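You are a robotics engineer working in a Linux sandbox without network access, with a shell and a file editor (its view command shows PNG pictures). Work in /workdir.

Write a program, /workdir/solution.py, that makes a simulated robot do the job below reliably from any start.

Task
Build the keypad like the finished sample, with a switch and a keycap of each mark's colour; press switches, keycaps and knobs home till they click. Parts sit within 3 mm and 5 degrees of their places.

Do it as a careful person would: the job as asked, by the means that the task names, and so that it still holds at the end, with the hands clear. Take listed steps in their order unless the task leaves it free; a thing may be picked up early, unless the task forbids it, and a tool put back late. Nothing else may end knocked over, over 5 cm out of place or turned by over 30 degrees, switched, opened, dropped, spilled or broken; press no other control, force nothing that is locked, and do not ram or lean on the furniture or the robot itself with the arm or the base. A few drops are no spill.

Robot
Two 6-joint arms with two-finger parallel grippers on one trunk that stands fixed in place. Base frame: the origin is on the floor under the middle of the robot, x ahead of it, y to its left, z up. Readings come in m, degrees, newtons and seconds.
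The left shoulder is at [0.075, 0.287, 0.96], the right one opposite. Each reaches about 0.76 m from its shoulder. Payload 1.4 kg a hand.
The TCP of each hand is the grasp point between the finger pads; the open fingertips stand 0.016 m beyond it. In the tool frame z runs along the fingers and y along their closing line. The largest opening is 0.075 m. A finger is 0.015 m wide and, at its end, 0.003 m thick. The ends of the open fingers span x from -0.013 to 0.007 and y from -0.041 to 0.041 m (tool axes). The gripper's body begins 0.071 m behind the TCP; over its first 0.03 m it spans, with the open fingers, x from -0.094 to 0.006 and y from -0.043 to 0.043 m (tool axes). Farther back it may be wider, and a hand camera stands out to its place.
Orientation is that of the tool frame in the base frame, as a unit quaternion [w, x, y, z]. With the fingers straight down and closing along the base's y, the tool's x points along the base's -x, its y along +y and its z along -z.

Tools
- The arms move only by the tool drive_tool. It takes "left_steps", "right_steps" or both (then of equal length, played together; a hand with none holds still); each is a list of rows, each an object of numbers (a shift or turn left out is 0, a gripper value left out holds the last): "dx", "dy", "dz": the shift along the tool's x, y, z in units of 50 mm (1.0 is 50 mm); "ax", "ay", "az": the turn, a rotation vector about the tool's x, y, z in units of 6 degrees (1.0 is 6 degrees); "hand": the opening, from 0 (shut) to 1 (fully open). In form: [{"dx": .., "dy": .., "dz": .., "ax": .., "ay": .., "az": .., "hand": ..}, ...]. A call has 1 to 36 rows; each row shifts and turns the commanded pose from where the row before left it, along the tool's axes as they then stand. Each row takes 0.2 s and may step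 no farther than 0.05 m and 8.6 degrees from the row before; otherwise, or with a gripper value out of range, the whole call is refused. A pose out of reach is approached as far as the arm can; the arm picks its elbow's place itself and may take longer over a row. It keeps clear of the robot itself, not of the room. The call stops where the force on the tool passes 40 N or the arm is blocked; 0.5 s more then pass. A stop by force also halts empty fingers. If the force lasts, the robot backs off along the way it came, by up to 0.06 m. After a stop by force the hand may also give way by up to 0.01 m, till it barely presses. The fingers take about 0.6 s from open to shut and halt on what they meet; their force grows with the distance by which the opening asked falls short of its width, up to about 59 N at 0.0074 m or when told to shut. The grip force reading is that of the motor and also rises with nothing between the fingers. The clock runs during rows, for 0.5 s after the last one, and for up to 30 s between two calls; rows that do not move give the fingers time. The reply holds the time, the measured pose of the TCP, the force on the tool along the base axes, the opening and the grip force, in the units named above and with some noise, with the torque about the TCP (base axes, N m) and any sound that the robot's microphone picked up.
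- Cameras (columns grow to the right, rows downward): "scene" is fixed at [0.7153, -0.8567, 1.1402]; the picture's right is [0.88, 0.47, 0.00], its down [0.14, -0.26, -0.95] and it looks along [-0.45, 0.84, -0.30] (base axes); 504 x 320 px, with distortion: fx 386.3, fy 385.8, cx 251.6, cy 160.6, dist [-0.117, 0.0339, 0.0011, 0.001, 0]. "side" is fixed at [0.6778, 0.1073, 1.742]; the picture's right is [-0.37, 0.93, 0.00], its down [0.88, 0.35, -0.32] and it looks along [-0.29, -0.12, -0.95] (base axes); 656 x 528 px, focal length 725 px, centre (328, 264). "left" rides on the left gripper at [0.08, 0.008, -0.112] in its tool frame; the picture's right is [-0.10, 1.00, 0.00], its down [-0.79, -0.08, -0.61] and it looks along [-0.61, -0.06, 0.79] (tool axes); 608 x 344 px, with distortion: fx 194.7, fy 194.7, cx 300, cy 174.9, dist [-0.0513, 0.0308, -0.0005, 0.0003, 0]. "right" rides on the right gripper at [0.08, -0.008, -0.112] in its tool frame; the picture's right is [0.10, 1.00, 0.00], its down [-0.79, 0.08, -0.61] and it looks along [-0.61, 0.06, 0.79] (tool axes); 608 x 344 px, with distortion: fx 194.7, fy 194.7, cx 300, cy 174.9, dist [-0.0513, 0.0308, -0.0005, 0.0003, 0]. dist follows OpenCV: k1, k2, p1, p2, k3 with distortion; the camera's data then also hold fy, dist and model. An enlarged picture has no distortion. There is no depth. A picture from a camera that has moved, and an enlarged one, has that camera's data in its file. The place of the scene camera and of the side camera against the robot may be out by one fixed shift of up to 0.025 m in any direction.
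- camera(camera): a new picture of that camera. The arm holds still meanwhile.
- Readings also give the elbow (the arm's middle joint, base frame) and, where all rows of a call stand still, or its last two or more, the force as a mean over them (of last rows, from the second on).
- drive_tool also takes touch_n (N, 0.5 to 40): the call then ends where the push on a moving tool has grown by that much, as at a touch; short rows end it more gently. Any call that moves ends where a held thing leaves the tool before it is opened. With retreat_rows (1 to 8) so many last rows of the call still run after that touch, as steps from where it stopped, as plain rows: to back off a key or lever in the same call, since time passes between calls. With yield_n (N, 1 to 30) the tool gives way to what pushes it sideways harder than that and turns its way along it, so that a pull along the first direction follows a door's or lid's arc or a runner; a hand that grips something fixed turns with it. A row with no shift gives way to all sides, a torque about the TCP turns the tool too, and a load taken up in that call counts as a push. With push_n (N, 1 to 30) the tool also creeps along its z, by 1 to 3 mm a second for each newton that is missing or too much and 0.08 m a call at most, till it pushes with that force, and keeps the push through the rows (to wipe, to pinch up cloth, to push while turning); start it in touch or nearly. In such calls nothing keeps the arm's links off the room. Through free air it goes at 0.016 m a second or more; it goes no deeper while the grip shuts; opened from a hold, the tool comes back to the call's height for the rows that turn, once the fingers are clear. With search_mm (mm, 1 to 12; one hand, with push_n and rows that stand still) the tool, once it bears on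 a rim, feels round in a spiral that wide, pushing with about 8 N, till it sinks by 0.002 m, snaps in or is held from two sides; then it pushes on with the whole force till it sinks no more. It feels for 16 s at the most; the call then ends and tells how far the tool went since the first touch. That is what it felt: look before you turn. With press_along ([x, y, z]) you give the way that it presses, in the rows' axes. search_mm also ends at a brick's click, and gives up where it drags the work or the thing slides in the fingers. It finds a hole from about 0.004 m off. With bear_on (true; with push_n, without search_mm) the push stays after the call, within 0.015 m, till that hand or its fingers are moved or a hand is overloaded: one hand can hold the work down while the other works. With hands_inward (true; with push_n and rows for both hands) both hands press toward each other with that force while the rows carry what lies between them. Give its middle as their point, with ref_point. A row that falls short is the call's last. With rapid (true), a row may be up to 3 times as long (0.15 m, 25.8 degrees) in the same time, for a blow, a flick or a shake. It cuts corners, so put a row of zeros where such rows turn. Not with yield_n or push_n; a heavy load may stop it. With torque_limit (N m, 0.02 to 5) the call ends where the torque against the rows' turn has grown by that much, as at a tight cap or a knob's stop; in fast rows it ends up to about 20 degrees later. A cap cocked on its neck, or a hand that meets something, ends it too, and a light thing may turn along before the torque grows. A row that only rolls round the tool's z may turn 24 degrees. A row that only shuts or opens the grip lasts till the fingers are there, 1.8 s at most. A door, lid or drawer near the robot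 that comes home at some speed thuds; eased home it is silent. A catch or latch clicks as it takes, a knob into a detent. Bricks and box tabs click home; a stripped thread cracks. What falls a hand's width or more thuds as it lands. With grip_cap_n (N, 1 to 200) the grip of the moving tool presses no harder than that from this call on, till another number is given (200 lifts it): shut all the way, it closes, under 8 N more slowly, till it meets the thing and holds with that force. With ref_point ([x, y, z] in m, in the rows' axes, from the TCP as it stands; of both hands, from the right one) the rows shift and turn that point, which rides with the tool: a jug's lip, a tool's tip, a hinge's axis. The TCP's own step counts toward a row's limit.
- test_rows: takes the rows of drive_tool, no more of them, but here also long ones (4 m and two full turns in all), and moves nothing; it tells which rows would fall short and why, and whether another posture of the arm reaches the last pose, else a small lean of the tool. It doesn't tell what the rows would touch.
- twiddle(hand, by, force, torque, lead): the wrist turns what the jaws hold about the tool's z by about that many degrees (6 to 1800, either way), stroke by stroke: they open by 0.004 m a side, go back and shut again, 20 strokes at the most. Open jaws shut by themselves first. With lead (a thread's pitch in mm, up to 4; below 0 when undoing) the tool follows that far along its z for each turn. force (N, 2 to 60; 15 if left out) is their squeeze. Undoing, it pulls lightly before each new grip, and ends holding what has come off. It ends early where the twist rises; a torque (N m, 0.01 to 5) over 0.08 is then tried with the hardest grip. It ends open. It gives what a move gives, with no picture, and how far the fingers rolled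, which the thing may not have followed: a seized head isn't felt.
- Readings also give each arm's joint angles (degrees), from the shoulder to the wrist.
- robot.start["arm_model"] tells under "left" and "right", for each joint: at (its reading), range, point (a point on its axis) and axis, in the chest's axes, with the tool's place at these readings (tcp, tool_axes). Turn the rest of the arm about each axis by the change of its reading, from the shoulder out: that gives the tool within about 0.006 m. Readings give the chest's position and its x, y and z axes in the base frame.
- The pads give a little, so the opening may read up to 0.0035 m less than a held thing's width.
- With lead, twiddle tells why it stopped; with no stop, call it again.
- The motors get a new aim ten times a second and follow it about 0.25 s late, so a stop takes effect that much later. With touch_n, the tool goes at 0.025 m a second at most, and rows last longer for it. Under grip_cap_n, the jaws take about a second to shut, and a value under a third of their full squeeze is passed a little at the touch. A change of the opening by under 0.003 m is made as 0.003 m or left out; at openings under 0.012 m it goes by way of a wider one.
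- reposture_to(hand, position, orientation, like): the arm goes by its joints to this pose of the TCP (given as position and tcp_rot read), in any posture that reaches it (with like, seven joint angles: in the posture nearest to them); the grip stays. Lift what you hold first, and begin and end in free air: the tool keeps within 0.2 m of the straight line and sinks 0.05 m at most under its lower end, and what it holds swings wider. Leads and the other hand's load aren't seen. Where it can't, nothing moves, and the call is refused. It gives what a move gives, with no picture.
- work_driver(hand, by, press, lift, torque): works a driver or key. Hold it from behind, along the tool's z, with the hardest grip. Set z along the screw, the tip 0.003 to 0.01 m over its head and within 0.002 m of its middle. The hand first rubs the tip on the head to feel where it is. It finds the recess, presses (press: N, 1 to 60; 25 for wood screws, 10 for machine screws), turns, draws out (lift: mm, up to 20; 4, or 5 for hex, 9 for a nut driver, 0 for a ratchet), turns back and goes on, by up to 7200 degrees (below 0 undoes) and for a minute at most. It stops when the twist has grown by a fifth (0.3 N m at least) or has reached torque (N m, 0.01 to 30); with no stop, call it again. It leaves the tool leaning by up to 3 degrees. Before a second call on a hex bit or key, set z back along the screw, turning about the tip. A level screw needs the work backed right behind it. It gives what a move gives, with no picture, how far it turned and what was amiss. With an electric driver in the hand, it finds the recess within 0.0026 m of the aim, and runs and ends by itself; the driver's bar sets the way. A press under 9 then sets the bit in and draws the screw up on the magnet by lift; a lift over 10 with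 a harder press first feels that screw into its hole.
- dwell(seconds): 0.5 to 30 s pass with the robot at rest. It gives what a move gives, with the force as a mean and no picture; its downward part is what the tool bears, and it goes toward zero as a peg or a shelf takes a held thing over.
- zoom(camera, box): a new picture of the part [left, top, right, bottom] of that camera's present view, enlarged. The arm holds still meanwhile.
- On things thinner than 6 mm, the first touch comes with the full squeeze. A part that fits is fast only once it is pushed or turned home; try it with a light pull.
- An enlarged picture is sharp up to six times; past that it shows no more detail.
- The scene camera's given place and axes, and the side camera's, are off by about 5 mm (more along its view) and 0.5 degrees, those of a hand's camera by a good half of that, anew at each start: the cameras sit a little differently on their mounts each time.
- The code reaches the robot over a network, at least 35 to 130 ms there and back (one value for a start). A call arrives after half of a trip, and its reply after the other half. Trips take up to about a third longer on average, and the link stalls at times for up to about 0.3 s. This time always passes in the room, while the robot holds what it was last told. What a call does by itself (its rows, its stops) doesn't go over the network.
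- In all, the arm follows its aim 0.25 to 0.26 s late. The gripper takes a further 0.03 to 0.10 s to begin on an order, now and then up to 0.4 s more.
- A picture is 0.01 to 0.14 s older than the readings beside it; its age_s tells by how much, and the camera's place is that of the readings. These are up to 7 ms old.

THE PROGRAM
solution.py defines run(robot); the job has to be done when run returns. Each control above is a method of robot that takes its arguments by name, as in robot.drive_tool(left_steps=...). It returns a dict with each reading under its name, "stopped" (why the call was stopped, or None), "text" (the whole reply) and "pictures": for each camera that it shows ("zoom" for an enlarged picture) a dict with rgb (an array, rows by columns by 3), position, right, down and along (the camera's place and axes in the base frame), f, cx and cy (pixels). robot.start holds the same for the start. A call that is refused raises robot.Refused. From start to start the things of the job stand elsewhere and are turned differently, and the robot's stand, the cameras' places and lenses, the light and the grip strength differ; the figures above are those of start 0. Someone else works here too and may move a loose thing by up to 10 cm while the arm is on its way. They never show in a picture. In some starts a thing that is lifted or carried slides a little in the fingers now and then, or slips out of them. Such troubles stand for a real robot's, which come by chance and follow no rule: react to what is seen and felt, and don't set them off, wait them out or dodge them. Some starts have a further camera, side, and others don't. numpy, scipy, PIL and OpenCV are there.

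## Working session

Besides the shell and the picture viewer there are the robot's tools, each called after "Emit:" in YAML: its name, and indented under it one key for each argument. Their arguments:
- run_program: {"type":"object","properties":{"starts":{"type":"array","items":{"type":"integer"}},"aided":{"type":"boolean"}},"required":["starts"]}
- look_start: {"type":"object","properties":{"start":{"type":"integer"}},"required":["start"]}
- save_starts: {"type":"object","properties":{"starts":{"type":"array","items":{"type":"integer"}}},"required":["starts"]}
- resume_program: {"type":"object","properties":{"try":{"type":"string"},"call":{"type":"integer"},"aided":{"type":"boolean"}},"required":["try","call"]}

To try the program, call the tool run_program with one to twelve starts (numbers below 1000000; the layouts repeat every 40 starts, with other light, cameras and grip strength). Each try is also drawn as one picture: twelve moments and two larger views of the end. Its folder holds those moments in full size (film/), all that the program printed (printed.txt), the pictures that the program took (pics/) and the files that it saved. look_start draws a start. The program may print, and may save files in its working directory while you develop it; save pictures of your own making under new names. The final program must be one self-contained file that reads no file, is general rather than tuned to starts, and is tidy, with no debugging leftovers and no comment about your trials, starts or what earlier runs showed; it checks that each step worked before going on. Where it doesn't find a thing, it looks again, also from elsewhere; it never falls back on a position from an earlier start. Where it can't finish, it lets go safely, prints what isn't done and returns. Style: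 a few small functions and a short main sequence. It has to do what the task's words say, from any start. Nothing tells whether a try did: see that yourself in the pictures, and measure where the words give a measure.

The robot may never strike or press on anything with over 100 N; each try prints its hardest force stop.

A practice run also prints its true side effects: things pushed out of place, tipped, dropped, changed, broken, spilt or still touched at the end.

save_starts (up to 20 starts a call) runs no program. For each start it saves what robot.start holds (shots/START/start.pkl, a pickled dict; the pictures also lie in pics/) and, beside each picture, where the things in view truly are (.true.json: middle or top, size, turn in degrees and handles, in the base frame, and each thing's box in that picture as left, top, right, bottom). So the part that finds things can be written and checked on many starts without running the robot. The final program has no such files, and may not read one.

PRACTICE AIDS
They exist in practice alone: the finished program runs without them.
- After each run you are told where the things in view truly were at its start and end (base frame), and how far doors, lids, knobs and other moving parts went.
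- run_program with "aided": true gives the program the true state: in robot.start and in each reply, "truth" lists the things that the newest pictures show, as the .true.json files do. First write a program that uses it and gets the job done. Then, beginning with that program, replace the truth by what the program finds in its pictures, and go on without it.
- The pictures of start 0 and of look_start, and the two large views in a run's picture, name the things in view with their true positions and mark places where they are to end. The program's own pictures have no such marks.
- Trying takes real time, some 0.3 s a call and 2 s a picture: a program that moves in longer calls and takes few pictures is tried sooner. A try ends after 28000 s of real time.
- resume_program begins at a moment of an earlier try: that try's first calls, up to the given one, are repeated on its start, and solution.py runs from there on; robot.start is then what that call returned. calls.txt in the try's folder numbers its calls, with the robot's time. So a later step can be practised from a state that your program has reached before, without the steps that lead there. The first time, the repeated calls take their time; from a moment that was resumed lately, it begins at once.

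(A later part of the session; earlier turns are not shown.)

```bash
cd /workdir; cat solution.py; ls dev dev/src; wc -l dev/src/*; cat runs/023_start12/log.txt | head -150
```

```text
import sys; sys.path.insert(0,'/workdir/dev')
from wrap import run
dev:
__pycache__
an1.py
an2.py
an3.py
arm.py
dbg.py
dim2.py
dim3.py
dim4.py
dims.py
e1.py
e10.py
e11.py
e12.py
e13.py
e14.py
e15.py
e16.py
e17.py
e2.py
e3.py
e4.py
e5.py
e6.py
e7.py
e8.py
e9.py
fing.py
fing2.py
fit0.py
grid.py
k1.py
k2.py
kin.py
lib0.py
lib1.py
maps.py
mk.sh
prog.py
reach.py
reach2.py
sheet.py
sheet2.py
show.py
slabs.pkl
src
sv.py
sv2.py
t1.py
t2.py
t3.py
t4.py
trk.py
vis0.py
wrap.py

dev/src:
a_head.py
b_view.py
c_find.py
d_arm.py
e_bench.py
f_plan.py
g_job.py
  176 dev/src/a_head.py
  158 dev/src/b_view.py
  116 dev/src/c_find.py
  169 dev/src/d_arm.py
  156 dev/src/e_bench.py
   92 dev/src/f_plan.py
  239 dev/src/g_job.py
 1106 total
  scan v001 12
  scan v002 13
  scan v003 14
  scan v004 15
  scan v005 17
  scan v006 17
case <[521.7  73.9 752.8] [ -0.2   0.5 -88.5]> {'case': np.float64(0.7937909364700317), 'sample': np.float64(0.8339048624038696)} sample <[530.2 315.  757.2] [  0.    0.  -88.8]> ['green', 'red', 'blue', 'yellow', 'purple', 'orange']
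   white bezel <[406.5  71.  753.1] [-0.  -0.  91.4]> 0.64
   yellow keycap <[420.3 -73.5 757.8] [-0.3 -0.2 65.5]> 0.64
   orange keycap <[455.4 -22.1 756.4] [-0.1 -0.3  0.5]> 0.63
   blue keycap <[501.6 -70.1 755.3] [-0.3 -0.3 18.4]> 0.56
   red keycap <[ 572.6 -154.5  754. ] [-0.1 -0.2 16.8]> 0.55
   green keycap <[597.5 -86.5 752.2] [-0.2 -0.3  1.7]> 0.54
   green switch <[451.8  79.9 762.2] [ 0.4  0.6 28.1]> 0.52
   purple keycap <[575.3 -17.6 751.4] [-0.3 -0.3 54.6]> 0.50
   blue switch <[456.5  32.  761.3] [ 0.1  0.3 21.7]> 0.48
   brass knob <[551.4 -71.4 747.6] [-0.3  0.  -0.1]> 0.43
   red switch <[420.1 404.1 754.6] [ 0.6  0.7 46. ]> 0.65
   orange switch <[401.3 208.3 754.3] [ 0.5 -0.  43.7]> 0.62
   purple switch <[450.6 279.4 758.3] [ 0.4  0.  36.9]> 0.54
   yellow switch <[386.2 261.8 753.7] [ 0.3 -0.3  6.3]> 0.47
   white bezel <[ 688.3 -340.5  745.7] [ 1.7  7.8 84.2]> 0.42
   purple keycap <[605.6  -4.  757. ] [ 0.1 -0.5 54.1]> 0.36
   brass knob <[ 414.  -197.   748.8] [ 0. -0. -0.]> 0.51
left skew <[0. 0. 0.] [-0.4  1.2  0.1]> mount <[  82.1    4.6 -111. ] [-28.6 -31.3  91.8]>
right skew <[0. 0. 0.] [-0.   6.1 -0. ]> mount <[  84.    -9.2 -109.5] [-30.6 -27.7  81. ]>
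== green switch t=40.1 real 36
  plan left cost 0.3 tilt 0 pickhead 28 target <[-47.6   0.    9.4] [  0.   0. 180.]>  part [451.8  79.9 762.2] 0.52
  scan v007 17
  plan left cost 0.0 tilt 0 pickhead 27 target <[-47.6   0.    9.4] [  0.   0. 180.]>  part [453.2  71.  754.1] 0.69
   take v008 q0.88 tip [-4.4 -1.  23.2] lean 1.4
   take v009 q0.83 tip [-4.3  0.5  4.4] lean 1.4
  gripped 14.3 lag [-1.2  0.1 -4. ]
   see v010 W case q0.99 held q0.47/0.49 d[0.2 0.3 0. ] rel <[ 3.3  1.3 41.6] [ 0.9 -2.  -0.3]> rim 5.0
   see v011  case q0.93 held q0.57 d[ 0.2  0.3 -0.1] rel <[ 2.7 -0.1 18. ] [-0.   0.3  0.1]> rim 5.0
   see v012  case q0.86 held q0.55 d[ 0.2  0.3 -0.2] rel <[-0.8 -0.8 10.6] [-0.2  0.2 -0.1]> rim 5.0
   see v013  case q0.82 held q0.37/0.39 d[-0.1  0.3  0. ] rel <[-0.3 -0.4  1.2] [-0.3  0.4  0. ]> rim 5.0
   press 9
   press 16
   press 22
   press 28
   see v014  case q0.90
  inspect v015 <[-0.1 -0.   1. ] [0.2 0.4 0.6]> q0.78
  POKE
   see v016 W case q0.88
   see v017  case q0.90
   see v018  case q0.88
   press 9
  heard snap
   press 16
   see v019  case q0.90
  inspect v020 <[ 0.   0.2 -0. ] [0.  0.2 0.1]> q0.71
== red switch t=118.0 real 81
  plan left cost 1.2 tilt 12 pickhead 46 target <[-28.6   0.    9.4] [ 0.  0. 90.]>  part [420.1 404.1 754.6] 0.65
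  scan v021 16
  plan left cost 1.2 tilt 12 pickhead 46 target <[-28.6   0.    9.4] [ 0.  0. 90.]>  part [419.5 403.4 751.6] 0.63
   take v022 q0.86 tip [-4.5  1.9 21.4] lean 0.8
   take v023 q0.87 tip [-5.2  0.6  4.7] lean 0.8
  gripped 14.3 lag [-0.3  0.4 -3.7]
   see v024 W case q0.89 held q0.33/0.71 d[0. 0. 0.] rel <[ 0.5 -1.7 42.8] [ 0.4 -0.2  0.3]> rim 5.0
   see v025  case q0.89 held q0.77 d[-0.   0.  -0.1] rel <[ 1.4  1.1 19.8] [-0.1 -0.2  0.4]> rim 5.0
   see v026  case q0.88 held q0.82 d[-0.1  0.  -0.1] rel <[ 0.2 -0.2 10.5] [-0.2 -0.1 -0. ]> rim 5.0
   see v027  case q0.87 held q0.83 d[ 0.2  0.  -0.4] rel <[ 0.1 -0.7  4.3] [-0.   0.3 -0.2]> rim 5.0
   press 3.5
   see v028  case q0.87 held q0.73 d[ 0.1 -0.  -0.4] rel <[-0.5 -0.2  2.2] [-0.   0.3 -0.3]> rim 5.0
   press 9
   press 16
   press 22
   press 28
   see v029  case q0.87
  inspect v030 <[-0.4 -0.3  1.4] [-0.2  0.5 -0. ]> q0.72
  POKE
   see v031 W case q0.85
   see v032  case q0.87
   see v033  case q0.85
   press 9
  heard snap
   press 16
   see v034  case q0.86
  inspect v035 <[-0.1  0.1  0.1] [-0.  -0.1 -0.1]> q0.68
== blue switch t=191.3 real 130
  plan left cost 1.4 tilt 12 pickhead 22 target <[-9.5  0.   9.4] [ 0.  0. 90.]>  part [456.7  22.3 757.2] 0.74
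  scan v036 15
  plan left cost 1.4 tilt 12 pickhead 22 target <[-9.5  0.   9.4] [ 0.  0. 90.]>  part [455.3  20.1 754.4] 0.58
   take v037 q0.88 tip [-6.2  0.3 20.2] lean 1.7
   take v038 q0.88 tip [-4.1 -0.1  6.1] lean 1.8
   take v039 q0.88 tip [-4.2 -0.3  5.5] lean 1.8
   take v040 q0.89 tip [-3.6 -0.1  4.9] lean 1.8
  gripped 14.3 lag [-2.5  1.5 -4.4]
   see v041 W case q0.84 held q0.37/0.70 d[0. 0. 0.] rel <[ 0.7 -2.8 44.9] [0.9 0.4 0.2]> rim 5.0
   see v042  case q0.88 held q0.80 d[-0.1 -0.   0.1] rel <[-0.1  2.3 17.9] [ 0.  -1.   0.6]> rim 5.0
   see v043  case q0.87 held q0.82 d[-0.1 -0.   0.1] rel <[ 0.9 -0.7 10.9] [-0.3 -0.1 -0.2]> rim 5.0
   see v044  case q0.87 held q0.73 d[ 0. -0. -0.] rel <[-0.4 -0.2  2.2] [ 0.1  0.1 -0.1]> rim 5.0
   press 9
   press 16
   press 22
   press 28
   see v045  case q0.87
  inspect v046 <[-0.2 -0.3  1.4] [-0.3  0.3 -0.1]> q0.77
  POKE
   see v047 W case q0.83
   see v048  case q0.83
   see v049  case q0.84
   press 9
  heard snap
   press 16
   see v050  case q0.84
  inspect v051 <[-0.2  0.1  0.1] [-0.1 -0.2  0. ]> q0.71
== yellow switch t=265.9 real 180
  plan left cost 1.8 tilt 16 pickhead 6 target <[9.5 0.  9.4] [ 0.  0. 90.]>  part [386.2 261.8 753.7] 0.47
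  scan v052 14
  plan left cost 1.8 tilt 16 pickhead 6 target <[9.5 0.  9.4] [ 0.  0. 90.]>  part [391.8 265.2 752.3] 0.64
   take v053 q0.90 tip [-5.7  1.3 20.5] lean 1.0
   take v054 q0.90 tip [-3.7 -0.3  4.7] lean 0.9
  gripped 14.3 lag [-1.7  2.8 -2.8]
   see v055 W case q0.84 held q0.79 d[0.1 0.4 0.3] rel <[ 1.9 -2.1 42.7] [ 0.2 -0.5 -0.3]> rim 5.0
   see v056  case q0.85 held q0.82 d[0.  0.4 0.2] rel <[-0.1  0.4 18.8] [ 0.2 -0.4  0.4]> rim 5.0
   see v057  case q0.85 held q0.85 d[-0.1  0.3  0.3] rel <[-0.   0.2 10.3] [-0.   0.1 -0.2]> rim 5.0
   see v058  case q0.85 held q0.79 d[0.  0.3 0.1] rel <[-0.2  0.1  1.4] [-0.1  0.1 -0.1]> rim 5.0
   press 9
   press 16
   press 22
   press 28
   see v059  case q0.85
  inspect v060 <[-0.3 -0.2  1.6] [-0.1  0.   0.2]> q0.82
  POKE
   see v061 W case q0.82
   see v062  case q0.82
   see v063  case q0.82
   press 9
  heard snap
   press 16
   see v064  case q0.82
  inspect v065 <[-0.2  0.1  0.3] [-0.1 -0.2  0. ]> q0.81
== purple switch t=335.7 real 224
  plan left cost 2.4 tilt 16 pickhead 37 target <[28.6  0.   9.4] [ 0.  0. 90.]>  part [446.6 274.4 751.8] 0.65
  scan v066 13
  plan left cost 2.4 tilt 16 pickhead 38 target <[28.6  0.   9.4] [ 0.  0. 90.]>  part [449.2 272.2 751.5] 0.70
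   take v067 q0.88 tip [-4.1  2.1 19.8] lean 1.1
   take v068 q0.84 tip [-3.7  0.6  6.4] lean 1.1
   take v069 q0.85 tip [-3.5 -0.9  5.6] lean 1.1
   take v070 q0.83 tip [-3.9 -0.3  5.4] lean 1.0
  gripped 14.3 lag [-1.8  3.1 -3.5]
   see v071 W case q0.82 held q0.77 d[0.2 0.3 0.3] rel <[ 1.3 -1.  43.9] [ 0.4 -1.2  0.2]> rim 5.0
   see v072  case q0.85 held q0.84 d[0.2 0.4 0.3] rel <[-0.   2.7 18.9] [ 0.3 -0.4  0.3]> rim 5.0
   see v073  case q0.87 held q0.85 d[0.1 0.4 0.3] rel <[ 0.1  1.4 10.9] [0.1 0.3 0.1]> rim 5.0
   see v074  case q0.86 held q0.73 d[0.2 0.3 0.1] rel <[-0.1 -0.3  1.8] [-0.3 -0.3 -0. ]> rim 5.0
   press 9
  heard snap
   press 16
```

```bash
cd /workdir; cat dev/src/a_head.py dev/src/b_view.py
```

```text
"""Builds the keypad with two arms, guided by the cameras on their wrists.

Things are found by fitting the edges of their shapes to the pictures. The hand, the part in it and
the seat are measured in one and the same picture, so the errors of the arm's readings drop out.
"""
import copy
from dataclasses import dataclass
from functools import cached_property
from itertools import product

import cv2
import numpy as np
from scipy.optimize import linear_sum_assignment
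from scipy.spatial import ConvexHull
from scipy.spatial.transform import Rotation

MM = 0.001
DEG = np.pi / 180
UP = np.array([0.0, 0.0, 1.0])
TABLE = 0.75
HUES = {"red": 2, "orange": 28, "yellow": 53, "green": 130, "blue": 216, "purple": 268}


class Setback(Exception):
    """A step did not work out, and the part has to be begun anew."""


# ---------------------------------------------------------------- poses and shapes

def rot(vector):
    return cv2.Rodrigues(np.array(vector, float))[0]


def rotvec(R):
    return Rotation.from_matrix(R).as_rotvec()


def norm(vector):
    return np.linalg.norm(vector, axis=-1)


class Pose:
    def __init__(self, p=(0, 0, 0), R=np.eye(3)):
        self.p, self.R = np.array(p, float), np.array(R, float)

    def __matmul__(self, other):
        if isinstance(other, Pose):
            return Pose(self @ other.p, self.R @ other.R)
        return np.asarray(other) @ self.R.T + self.p

    @property
    def inv(self):
        return Pose(-self.R.T @ self.p, self.R.T)

    @property
    def yaw(self):
        return np.arctan2(self.R[1, 0], self.R[0, 0])

    @property
    def lean(self):
        return np.arccos(min(1.0, self.R[2, 2]))

    def moved(self, shift):
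        return Pose(self.p + shift, self.R)

    def raised(self, height):
        return self.moved(height * UP)

    def turned(self, yaw):
        return Pose(self.p, self.R @ rot(yaw * UP))


def flat(x, y, z, yaw=0.0):
    return Pose((x, y, z), rot(yaw * UP))


def ring(hx, hy, z, r=0.0, x=0.0, y=0.0):
    """Corners of a level rectangle with half sides hx and hy, rounded by r."""
    arc = np.linspace(0, np.pi / 2, 7 if r else 1)
    return [(x + a * (hx - r + r * np.cos(t)), y + b * (hy - r + r * np.sin(t)), z)
            for a, b, t in product((-1, 1), (-1, 1), arc)]


class Solid:
    """The convex hull of points given in millimetres. A shape is a list of solids."""

    def __init__(self, *rings, crease=25):
        self.points = np.unique(np.vstack(rings).round(4), axis=0) * MM
        hull = ConvexHull(self.points)
        face, corner = np.nonzero(hull.neighbors > np.arange(len(hull.neighbors))[:, None])
        sides = hull.equations[np.c_[face, hull.neighbors[face, corner]]]
        ends = self.points[hull.simplices[face[:, None], (corner[:, None] + [1, 2]) % 3]]
        bend = np.arccos(np.clip((sides[:, 0, :3] * sides[:, 1, :3]).sum(1), -1, 1)) / DEG
        self.sides, self.ends, self.sharp = sides[bend > 0.01], ends[bend > 0.01], bend[bend > 0.01] > crease
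        self.planes = np.unique(hull.equations.round(7), axis=0)

    def at(self, pose):
        solid, back = copy.copy(self), np.vstack([np.c_[pose.inv.R, pose.inv.p], [0, 0, 0, 1]])
        solid.points, solid.ends = pose @ self.points, pose @ self.ends
        solid.sides, solid.planes = self.sides @ back, self.planes @ back
        return solid

    def edges(self, eye):
        facing = (self.sides @ np.r_[eye, 1] > 0).sum(1)
        return self.ends[(facing == 1) | (facing == 2) & self.sharp]

    def hides(self, eye, points, grow):
        slope = (points - eye) @ self.planes[:, :3].T + 1e-12
        cut = (grow - self.planes @ np.r_[eye, 1]) / slope
        return np.where(slope < 0, cut, 0).max(1) < np.where(slope > 0, cut, 1).min(1).clip(None, 1)

    def clearance(self, points):
        return (points @ self.planes[:, :3].T + self.planes[:, 3]).max(-1)


def placed(shape, pose):
    return [solid.at(pose) for solid in shape]


def prism(hx, hy, z0, z1, r=0.0, x=0.0, y=0.0):
    return Solid(ring(hx, hy, z0, r, x, y), ring(hx, hy, z1, r, x, y))


def patch(hx, hy, z, r=0.0, x=0.0, y=0.0):
    return Solid(ring(hx, hy, z - 0.02, r, x, y), ring(hx, hy, z, r, x, y), crease=180)


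def fingers(opening):
    corners = [(7, 0, 15.3), (7, 2.8, 15.3), (-5, 0, 15.3), (-5, 2.8, 15.3), (6.3, 1.4, 16), (6.3, 2.1, 16),
               (-4.3, 1.4, 16), (-4.3, 2.1, 16), (7, 0, -6), (7, 6.5, -6), (-27.5, 0, -6), (-27.5, 6.5, -6)]
    return [Solid([(x, side * (y + opening / MM / 2), z) for x, y, z in corners], crease=180) for side in (-1, 1)]


SOCKETS = (np.arange(6) - 2.5) * 19.05
POSTS = (-76.0, 76.0)
CASE_FOOT = TABLE + 2 * MM
MARKS = [patch(7.04, 4.55, 14, x=x, y=-16.48) for x in SOCKETS]
CASE = ([prism(93.05, 24.05, 0, 14, 4.2)] + MARKS + [patch(7.17, 7.17, 14, x=x) for x in SOCKETS]
        + [Solid(ring(7.05, 0.01, 3.86, x=x, y=-24.05), ring(7.05, 0.01, 10.06, x=x, y=-24.05), crease=180)
           for x in SOCKETS]
        + [Solid(ring(3, 3, 14, 3, x), ring(3, 3, 32.3, 3, x), ring(1.9, 1.9, 33.4, 1.9, x)) for x in POSTS])


@dataclass(eq=False)
class Kind:
    """A sort of part. Lengths are in metres, heights are counted from the part's foot."""
    name: str
    shape: list
    turns: int      # in how many ways round it fits
    width: float    # between the fingers
    height: float
    grip: float     # height of the fingertips on it
    home: float     # height of its foot in the case, once it is home
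    rim: float      # how far above home it comes to rest if it misses its seat
    plunge: float   # how far it may be lowered beyond that without being pressed
    clicks: bool = True


WELL = patch(3.6, 3.6, 11.22)
SWITCH = Kind("switch", [prism(6.92, 6.92, 0.55, 5),
                         Solid(ring(7.8, 7.8, 5), ring(7.8, 7.8, 7), ring(6.62, 6.62, 11.2), crease=10),
                         WELL, prism(2.05, 0.68, 11.2, 15.05), prism(0.68, 2.05, 11.2, 15.05)],
              4, 0.0156, 0.015, 0.0048, 0.0094, 0.0050, 0.006)
KEYCAP = Kind("keycap", [Solid(ring(9, 9, 0, 1.3), ring(8.72, 8.72, 4.2, 1.5), ring(7.22, 7.22, 9.5, 1.7), crease=40)],
              4, 0.018, 0.0095, 0.0046, 0.0204, 0.0042, 0.006)
BEZEL = Kind("bezel", [prism(93, 24, 0, 8, 4.2), patch(58.4, 10.33, 8, 1.5)] + [patch(3.4, 3.4, 8, 3.4, x) for x in POSTS],
             2, 0.048, 0.008, 0.0025, 0.014, 0.0194, 0.010, clicks=False)
KNOB = Kind("knob", [Solid(ring(9.98, 9.98, 0.49, 9.98), ring(9.98, 9.98, 15.18, 9.98), ring(9.42, 9.42, 16.11, 9.42),
                           crease=50)],
            24, 0.020, 0.016, 0.0055, 0.022, 0.0114, 0.009)
SEATS = [(kind, flat(x * MM, 0, kind.home))
         for kind, places in ((SWITCH, SOCKETS), (KEYCAP, SOCKETS), (BEZEL, [0]), (KNOB, POSTS)) for x in places]
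FRAME = ([prism(93, 6.83, 0, 8, y=y) for y in (-17.17, 17.17)] + [prism(17.3, 24, 0, 8, x=x) for x in (-75.7, 75.7)])
SAMPLE = CASE + [solid for kind, seat in SEATS if kind is not SWITCH for solid in placed(kind.shape, seat)]


# ---------------------------------------------------------------- pictures

def grain(image, blur):
    """The direction of the edge at each pixel, as a vector of the doubled angle."""
    gx, gy = (cv2.Sobel(image, -1, i, 1 - i) / 8 for i in (1, 0))
    xx, xy, yy = ((a * b).sum(2) for a, b in ((gx, gx), (gx, gy), (gy, gy)))
    return cv2.GaussianBlur(np.dstack([xx - yy, 2 * xy]) / (xx + yy + 4.0 ** 2)[..., None], (0, 0), blur)


def stencil(pixels, normals):
    """What grain() gives for an outline, and the pixel of its upper left corner."""
    pixels = pixels.round().astype(int)
    corner = pixels.min(0)
    image = np.zeros((*(pixels.max(0) - corner + 1)[::-1], 2), np.float32)
    nx, ny = normals.T
    np.add.at(image, tuple((pixels - corner).T[::-1]), np.c_[nx * nx - ny * ny, 2 * nx * ny] / len(pixels))
    return image, corner


def hue_gap(a, b):
    return np.abs((a - b + 180) % 360 - 180)


class View:
    """A picture without distortion. Its screens are solids known to stand in the line of sight."""

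    def __init__(self, picture, pose, screens=()):
        self.rgb, self.pose, self.screens = picture["rgb"], pose, list(screens)
        self.f, self.centre = picture["f"], np.array([picture["cx"], picture["cy"]]) - 0.5
        self.size = np.array(self.rgb.shape[1::-1])

    @cached_property
    def smooth(self):
        return cv2.GaussianBlur(self.rgb.astype(np.float32), (0, 0), 0.8)

    @cached_property
    def grain(self):
        return grain(self.smooth, 1.5)

    @cached_property
    def hues(self):
        """The hue of each pixel under white light; NaN where it has hardly any colour."""
        pixels = self.smooth[::4, ::4].reshape(-1, 3) + 4
        cast = np.median(pixels / pixels.mean(1, keepdims=True), axis=0).astype(np.float32)
        hue, saturation, value = cv2.split(cv2.cvtColor(self.smooth / cast.clip(0.85, 1.15), cv2.COLOR_RGB2HSV))
        return np.where((saturation > 0.33) & (saturation * value > 20), hue, np.nan)

    def pixel(self, points):
        v = self.pose.inv @ points
        return v[..., :2] / np.maximum(v[..., 2:], MM) * self.f + self.centre

    def ground(self, pixel, height):
        ray = self.pose.R @ np.r_[pixel - self.centre, self.f]
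        return self.pose.p + ray * (height - self.pose.p[2]) / min(ray[2], -1.0)

    def scale(self, point):
        return self.f / max((self.pose.inv @ point)[2], MM)

    def shows(self, points, border=3):
        pixels = self.pixel(points)
        seen = np.all((pixels > border) & (pixels < self.size - 1 - border), axis=1)
        for solid in self.screens:
            seen[seen] = ~solid.hides(self.pose.p, points[seen], 0.5 * MM)
        return seen

    def outline(self, shape, pose, step=4.0):
        """Points on the visible edges of a shape, in its own frame, with their normals in the picture."""
        eye = pose.inv @ self.pose.p
        ends = np.vstack([solid.edges(eye) for solid in shape] + [np.zeros((1, 2, 3))])
        span = np.diff(self.pixel(pose @ ends), axis=1)[:, 0]
        length = np.minimum(norm(span), 2000) + 1e-9
        total = np.r_[0, np.cumsum(length)]
        at = np.arange(step / 2, total[-1], step)
        k = np.searchsorted(total, at) - 1
        points = ends[k, 0] + (ends[k, 1] - ends[k, 0]) * ((at - total[k]) / length[k])[:, None]
        seen = self.shows(pose @ points)
        for solid in shape:
            seen[seen] = ~solid.hides(eye, points[seen], -0.04 * MM)
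        return points[seen], (span[k, ::-1] * [1, -1] / norm(span[k])[:, None])[seen]

    def align(self, shape, poses, reach):
        """Of the poses, each slid by up to so many pixels, the one whose outline suits the picture best."""
        field = cv2.copyMakeBorder(self.grain, *[reach] * 4, cv2.BORDER_CONSTANT)
        best, found = -1.0, poses[0]
        for pose in poses:
            points, normals = self.outline(shape, pose)
            if len(points) < 12:
                continue
            pixels = self.pixel(pose @ points)
            image, (x, y) = stencil(pixels, normals)
            window = field[y:y + image.shape[0] + 2 * reach, x:x + image.shape[1] + 2 * reach]
            _, score, _, at = cv2.minMaxLoc(cv2.matchTemplate(window, image, cv2.TM_CCORR))
            if score > best:
                a, b = (np.r_[pixels.mean(0) - self.centre + slide, self.f] for slide in (0, np.array(at) - reach))
                best, found = score, self.pose @ Pose(R=rot(np.cross(a / norm(a), b / norm(b)))) @ self.pose.inv @ pose
        return found

    def nearest_edges(self, pixels, normals, reach):
        """How far along each normal the next edge lies, and how clear it is (0 to 1)."""
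        steps = np.arange(-reach - 2, reach + 3)
        across, along = pixels[:, None] + steps[:, None] * normals[:, None], normals[:, None, ::-1] * [1, -1]
        profile = sum(cv2.remap(self.smooth, (across + k * along).astype(np.float32), None, cv2.INTER_LINEAR,
                                borderMode=cv2.BORDER_REPLICATE) for k in (-2, 0, 2)) / 3
        slope = norm(profile[:, 2:] - profile[:, :-2])
        before, peak, after = slope[:, :-2], slope[:, 1:-1], slope[:, 2:]
        clear = peak ** 2 / (peak ** 2 + 10 ** 2) * ((peak >= before) & (peak > after))
        pick = np.arange(len(pixels)), np.argmax(clear * peak ** 0.3 * np.exp(-(steps[2:-2] / reach) ** 2), axis=1)
        fine = 0.5 * (before - after)[pick] / np.minimum((before + after - 2 * peak)[pick], -1e-6)
        return steps[2:-2][pick[1]] + fine.clip(-1, 1), clear[pick]

    def refine(self, shape, prior, shift, turn, reaches=(8, 6, 4, 3, 2)):
        """Draws a shape onto the edges in the picture, allowing for about that much shift and turn.

        Returns the pose and the share of the outline that lies on an edge.
        """
        pose, stiffness = prior, np.diag(np.r_[shift * np.ones(3), turn * np.ones(3)] ** -2)
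        for reach in reaches:
            points, normals = self.outline(shape, pose)
            if len(points) < 12:
                return prior, 0.0
            pixels = self.pixel(pose @ points)
            offset, clear = self.nearest_edges(pixels, normals, reach)
            edges = pixels + offset[:, None] * normals
            for _ in range(3):
                local, drift = self.pose.inv @ pose, prior.inv @ pose
                v = local @ points
                miss = ((edges - self.pixel(pose @ points)) * normals).sum(1)
                pull = np.c_[normals, -(normals * v[:, :2]).sum(1) / v[:, 2]] * (self.f / v[:, 2:]) @ local.R
                J = np.c_[pull, np.cross(points, pull)]
                weighted = J.T * (clear / (1 + (5 * miss / reach) ** 2) / 0.8 ** 2)
                step = np.linalg.solve(weighted @ J + stiffness,
                                       weighted @ miss - stiffness @ np.r_[drift.p, rotvec(drift.R)])
                pose = pose @ Pose(step[:3], rot(step[3:]))
        return pose, float(np.mean(clear * (np.abs(miss) < 1)))

    def backing(self, shape, pose):
        """The share of a shape's outline that lies on an edge."""
        points, normals = self.outline(shape, pose, 1.5)
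        if not len(points):
            return 0.0
        offset, clear = self.nearest_edges(self.pixel(pose @ points), normals, 2)
        return float(np.mean(clear * (np.abs(offset) < 1.2)))

    def mask(self, shape, pose):
        image = np.zeros(self.rgb.shape[:2], np.uint8)
        for solid in shape:
            corners = self.pixel(pose @ solid.points).clip(-5000, 5000).round().astype(np.int32)
            cv2.fillConvexPoly(image, cv2.convexHull(corners), 1)
        return image > 0

    def hue(self, shape, pose):
        """The prevailing hue within a shape's outline; NaN if most of it has none."""
        hues = self.hues[self.mask(shape, pose)]
        if np.isfinite(hues).sum() < max(4, 0.25 * len(hues)):
            return np.nan
        return float(np.nanmedian((hues + 40) % 360) - 40)
```

```bash
cd /workdir; cat dev/src/c_find.py dev/src/d_arm.py
```

```text
# ---------------------------------------------------------------- finding things

@dataclass(eq=False)
class Part:
    kind: Kind
    colour: str
    pose: Pose
    quality: float


AREA = np.array([[0.18, -0.48], [0.74, 0.62]])


def slab_outlines(view, cell=2.5 * MM):
    """Places on the table, as (x, y, yaw), where the picture hints at the outline of a keypad."""
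    xs, ys = np.meshgrid(np.arange(*AREA[:, 0], cell), np.arange(*AREA[:, 1], cell))
    points = np.dstack([xs, ys, np.full_like(xs, TABLE + 0.014)])
    seen = view.shows(points.reshape(-1, 3), 6).reshape(xs.shape)
    x, y, w, h = cv2.boundingRect(seen.astype(np.uint8))
    xs, ys, points, seen = (a[y:y + max(h, 1), x:x + max(w, 1)] for a in (xs, ys, points, seen))
    top = cv2.remap(view.smooth, view.pixel(points).astype(np.float32), None, cv2.INTER_LINEAR)
    field = cv2.copyMakeBorder(grain(top, 1.2) * seen[..., None], *[50] * 4, cv2.BORDER_CONSTANT)
    rim = np.array([(x, 24 * s, 0, 1) for x in range(-90, 91, 3) for s in (-1, 1)]
                   + [(93 * s, y, 1, 0) for y in np.arange(-21, 22, 1.5) for s in (-1, 1)])
    best, yaws = np.zeros(xs.shape), np.zeros(xs.shape)
    for yaw, scale in product(np.arange(0, 180, 5) * DEG, (0.92, 1.0, 1.08)):
        R = rot(yaw * UP)[:2, :2]
        image, (x, y) = stencil(rim[:, :2] @ R.T * scale * MM / cell, rim[:, 2:] @ R.T)
        score = cv2.matchTemplate(field, image, cv2.TM_CCORR)[50 + y:, 50 + x:][:xs.shape[0], :xs.shape[1]]
        yaws[score > best], best = yaw, np.maximum(best, score)
    for _ in range(8):
        at = np.unravel_index(best.argmax(), best.shape)
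        if best[at] < 0.2:
            break
        yield xs[at], ys[at], yaws[at]
        best[np.hypot(xs - xs[at], ys - ys[at]) < 0.02] = 0


def coloured(view, pose):
    """Whether several colours show within the outline of a keypad."""
    hues = view.hues[view.mask([prism(58, 24, 0, 20)], pose)]
    shown = [np.sum(hue_gap(hues, hue) < 12) > 12 * (view.scale(pose.p) * MM) ** 2 for hue in HUES.values()]
    return sum(shown) >= 4


def find_slabs(view, shapes):
    """The best fit in a picture, as (pose, quality), of each of the named shapes that it shows."""
    fits = []
    for (x, y, yaw), (name, shape) in product(slab_outlines(view), shapes.items()):
        for half_turn in (0,) if name == "bezel" else (0, np.pi):
            guess = flat(x, y, CASE_FOOT, yaw + half_turn)
            pose = view.align(shape, [guess.turned(k * DEG) for k in (-3, 0, 3)], 14)
            pose, quality = view.refine(shape, pose, 0.015, 3 * DEG, (10, 8, 6, 4, 3, 2))
            if abs(pose.p[2] - TABLE) < 0.04 and pose.lean < 9 * DEG and (name == "bezel") != coloured(view, pose):
                fits.append((quality * view.shows(pose @ shape[0].points + 0.015 * UP).mean() ** 0.3, name, pose))
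    found = {}
    for quality, name, pose in sorted(fits, key=lambda fit: -fit[0]):
        if quality > 0.5 and name not in found and all(apart(pose, other) > 0.045 for other, _ in found.values()):
            found[name] = pose, quality
    return found


def colour_spots(view, covered):
    """Places on the table where the picture shows a patch of colour of about a part's size."""
    hues = np.where(covered, np.nan, view.hues)
    spots = []
    for hue, spread in ((0, 14), (42, 28), (134, 45), (218, 25), (268, 25)):
        mask = cv2.morphologyEx((hue_gap(hues, hue) <= spread).astype(np.uint8), cv2.MORPH_CLOSE, np.ones((3, 3)))
        _, _, stats, middles = cv2.connectedComponentsWithStats(mask)
        for (_, _, w, h, area), middle in zip(stats[1:], middles[1:]):
            spot = view.ground(middle, TABLE + 0.007)
            scale = view.scale(spot) * MM
            inside = np.all((spot[:2] > AREA[0]) & (spot[:2] < AREA[1]))
            if inside and area > max(20, 35 * scale ** 2) and max(w, h) < 70 * scale:
                spots.append(spot)
    return spots


def doubt(kind):
    """How far a standing part may be turned from where it is expected, about its three axes."""
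    return np.array([1.2, 1.2, 0.01 if kind is KNOB else 4]) * DEG


def identify(view, spot):
    """The part that stands at a spot of colour, if any. A switch is told by the well in its top."""
    fits = []
    for kind in (SWITCH, KEYCAP, KNOB):
        yaws = [0] if kind is KNOB else np.arange(0, 90, 9) * DEG
        reach = int(9 * MM * view.scale(spot)) + 2
        pose = view.align(kind.shape, [flat(*spot[:2], TABLE, yaw) for yaw in yaws], reach)
        pose, quality = view.refine(kind.shape, pose, 0.01, doubt(kind), (6, 4, 3, 2) if reach > 20 else (4, 3, 2))
        hue = view.hue(kind.shape, pose)
        if quality < 0.4 or np.isnan(hue) or kind is KNOB and not 28 < hue < 52:
            continue
        colour = "brass" if kind is KNOB else min(HUES, key=lambda name: hue_gap(HUES[name], hue))
        part = Part(kind, colour, pose, quality * min(1.0, view.scale(spot) / 2500) ** 0.5)
        if kind is not SWITCH:
            fits.append(part)
        elif view.backing([WELL], pose) > 0.55:
            return part
    return max(fits, key=lambda part: part.quality, default=None)


def find_parts(view, covered):
    parts = []
    found = filter(None, (identify(view, spot) for spot in colour_spots(view, covered)))
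    for part in sorted(found, key=lambda part: -part.quality):
        if all(apart(part.pose, other.pose) > 0.014 for other in parts):
            parts.append(part)
    return parts


def apart(a, b):
    return norm((a.p - b.p)[:2])


# ---------------------------------------------------------------- the arms

BASES = {"left": np.array([0.06, 0.3, 0.96]), "right": np.array([0.06, -0.3, 0.96])}
STIFFNESS = np.array([80, 80, 80, 10, 10, 10.0])
TIP = np.array([6.3, 0, 15.7]) * MM
FULL_OPENING = 0.075


def tool(heading, tilt):
    """The hand's axes with the fingers down, then swung by tilt towards the heading."""
    return rot(heading * UP) @ rot([0, -tilt, 0]) @ np.diag([-1.0, 1, -1])


def joints_for(side, pose):
    wrist = pose @ [-0.044, 0, -0.1662] - BASES[side]
    swing = np.arctan2(wrist[1], wrist[0])
    R = rot(-swing * UP) @ pose.R
    yaw, pitch = np.arcsin(np.clip(R[1, 2], -1, 1)), np.arctan2(-R[2, 2], R[0, 2])
    across = (rot([0, pitch, 0]) @ rot(yaw * UP)).T @ R[:, 1]
    out, up = np.hypot(*wrist[:2]) - 0.02 - 0.074 * np.cos(pitch), wrist[2] + 0.074 * np.sin(pitch)
    upper, fore, span = 0.264, np.hypot(0.245, 0.06), np.hypot(out, up)
    shoulder = np.pi / 2 - np.arctan2(up, out) - corner_angle(upper, span, fore)
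    elbow = np.pi - corner_angle(upper, fore, span) + np.arctan2(0.06, 0.245)
    roll = np.arctan2(across[2], across[1])
    return np.array([swing, shoulder, elbow, pitch - shoulder - elbow + np.pi / 2, yaw, roll])


def corner_angle(a, b, opposite):
    return np.arccos(np.clip((a * a + b * b - opposite * opposite) / (2 * a * b), -1, 1))


def pose_for(side, q):
    pose = Pose(BASES[side])
    for turn, link in (([0, 0, q[0]], [0.02, 0, 0]), ([0, q[1], 0], [0, 0, 0.264]),
                       ([0, q[2] - np.pi / 2, 0], [0.245, 0, 0.06]), ([0, q[3], 0], [0.074, 0, 0]),
                       ([0, 0, q[4]], [0, 0, 0]), ([q[5], 0, 0], [0.1662, 0, -0.044])):
        pose = pose @ Pose(R=rot(turn)) @ Pose(link)
    return pose @ Pose(R=rot([0, np.pi / 2, 0]))


class Arm:
    """One arm. aim is the commanded pose, tcp the one that is read, hand the best guess at the true one."""

    def __init__(self, robot, side):
        self.robot, self.side = robot, side
        self.skew, self.lag = Pose(), np.array([0, 0, -4 * MM, 0, 0, 0])
        self.holding, self.held, self.clicks, self.parked = None, None, 0, False
        self.read(robot.start)
        self.aim = self.tcp
        self.lens = picture = robot.start["pictures"][side]
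        axes = Rotation.from_matrix(np.array([picture["right"], picture["down"], picture["along"]]).T)
        self.mount = self.tcp.inv @ Pose(picture["position"], axes.as_matrix())

    def read(self, reply):
        w, x, y, z = reply[self.side + "_tcp_rot"]
        self.tcp = Pose(reply[self.side + "_position"], Rotation.from_quat([x, y, z, w]).as_matrix())
        self.opening = reply[self.side + "_width"]
        self.clicks += any(word in str(reply.get("heard")) for word in ("snap", "click"))

    @property
    def hand(self):
        return self.tcp @ self.skew

    def send(self, rows):
        reply = self.robot.drive_tool(**{self.side + "_steps": rows})
        self.read(reply)
        self.parked = False
        if reply["stopped"]:
            self.aim = self.tcp
        return not reply["stopped"]

    def drive(self, path, rest=1, opening=None):
        """Leads the aim through the poses. False if the arm was stopped on the way."""
        rows = []
        for pose in path:
            origin, step = self.aim, self.aim.inv @ pose
            n = int(max(norm(step.p) / 0.045, norm(rotvec(step.R)) / 0.14)) + 1
            for k in np.arange(1, n + 1) / n:
                goal = origin @ Pose(step.p * k, rot(rotvec(step.R) * k))
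                row, self.aim = self.aim.inv @ goal, goal
                values = np.r_[row.p / 0.05, rotvec(row.R) / (6 * DEG)].tolist()
                rows.append(dict(zip(("dx", "dy", "dz", "ax", "ay", "az"), values)))
        rows += [{"dx": 0.0} for _ in range(rest)]
        if opening is not None:
            rows[0]["hand"] = min(1.0, opening / FULL_OPENING)
        finished = all(self.send(rows[k:k + 36]) for k in range(0, len(rows), 36))
        if self.holding and self.opening < 0.6 * self.holding.kind.width:
            self.holding = None
            raise Setback("it slipped out of the fingers")
        return finished

    def grip(self, opening):
        self.send([{"hand": min(1.0, opening / FULL_OPENING)}])

    def lift(self, height, pace=0.012):
        n = int(abs(height) / pace) + 1
        return self.drive([self.aim.raised(height * k / n) for k in range(1, n + 1)])

    def rise(self, level=TABLE + 0.085):
        if self.tcp.p[2] < level - 0.008:
            self.lift(level + 4 * MM - self.aim.p[2])

    def travel(self, hand, opening=None):
        """Rises clear of the things on the table, then swings the joints to a pose in free air."""
        goal = hand @ self.skew.inv
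        for _ in range(3):
            self.rise(min(TABLE + 0.085, goal.p[2]) if apart(goal, self.tcp) < 0.03 else TABLE + 0.085)
            start, end = joints_for(self.side, self.aim), joints_for(self.side, goal)
            n = int(max(np.abs(end - start).max() / 0.09, norm(goal.p - self.aim.p) / 0.03)) + 1
            floors = np.linspace(self.aim.p[2], goal.p[2], n + 1)[1:]
            path = [pose_for(self.side, q) for q in np.linspace(start, end, n + 1)[1:]]
            if self.drive([pose.raised(max(0, z - pose.p[2])) for pose, z in zip(path, floors)], 2, opening):
                return
        raise Setback("the arm is blocked")

    def approach(self, hand):
        """Comes down on a pose, always by the same loop, so that the joints lag by the same amount."""
        goal = hand @ self.skew.inv
        end = Pose(goal.p + self.lag[:3], rot(self.lag[3:]) @ goal.R)
        sideways = rot(joints_for(self.side, end)[0] * UP)[:, 1]
        loop = ((10, 26), (10, 26), (4, 25), (0, 22), (0, 17), (0, 12), (0, 8), (0, 4), (0, 0))
        out = [self.aim.raised(h) for h in (0.012, 0.024)] if self.aim.p[2] < end.p[2] + 0.02 else []
        self.drive(out + [end.moved((side * sideways + up * UP) * MM) for side, up in loop])

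    def learn(self, gain, touching=False):
        """Takes note of how far the last approach ended from its aim."""
        lag = np.r_[self.aim.p - self.tcp.p, rotvec(self.aim.R @ self.tcp.R.T)]
        self.lag += gain * (lag - self.lag) * ([1, 1, 0, 0, 0, 0] if touching else 1)

    def yielding(self, force):
        """How far the joints give when the fingertips bear on something with a force."""
        q = joints_for(self.side, self.tcp)
        here = pose_for(self.side, q) @ TIP
        return np.array([(pose_for(self.side, q + d) @ TIP - here) @ force / 1e-6 for d in np.eye(6) * 1e-6]) / STIFFNESS

    def press(self, newtons, rub=0.0):
        """Presses straight down on what the hand touches, circling by rub, and lets off again."""
        start, q, give = self.aim, joints_for(self.side, self.aim), self.yielding(-newtons * UP)
        give *= min(1.0, 0.14 / norm(pose_for(self.side, q + give).p - self.tcp.p))
        ramp = [pose_for(self.side, q + give * k) for k in (0.15, 0.3, 0.45, 0.6, 0.75, 0.9, 1)]
        circle = [ramp[-1].moved(rot(k * UP)[:, 0] * rub) for k in range(13 if rub else 2)]
        if not self.drive(ramp + circle + ramp[::-2] + [start], rest=0):
            self.aim = self.tcp

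    def look(self, point, zoom):
        camera = self.hand @ self.mount
        whole = View(self.lens, camera)
        half = whole.size / zoom / 2
        middle = np.clip(whole.pixel(point), half, whole.size - half)
        reply = self.robot.zoom(camera=self.side, box=np.r_[middle - half, middle + half].tolist())
        if self.side + "_position" in reply:
            self.read(reply)
        return View(reply["pictures"]["zoom"], self.hand @ self.mount, placed(fingers(self.opening), self.hand))

    def level(self, pose):
        """Corrects the hand's tilt so that a thing seen at a pose lies level. Returns the correction."""
        fix = Pose(self.tcp.p, rot(np.cross(pose.R[:, 2], UP))) @ Pose(-self.tcp.p)
        self.skew = Pose(R=self.tcp.R.T @ fix.R @ self.hand.R)
        return fix

    def find_fingers(self):
        """Where the camera sees the fingers in the hand's frame, and how well."""
        view, shape = self.look(self.hand @ [0, 0, 0.008], 6), fingers(self.opening)
        view.screens = []
        guesses = [self.hand.moved((self.hand.p - view.pose.p) * k) for k in np.linspace(-0.06, 0.06, 17)]
        pose, quality = view.refine(shape, view.align(shape, guesses, 60), 0.003, 0.05 * DEG, (4, 3, 2))
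        return self.hand.inv @ pose.p, quality
```

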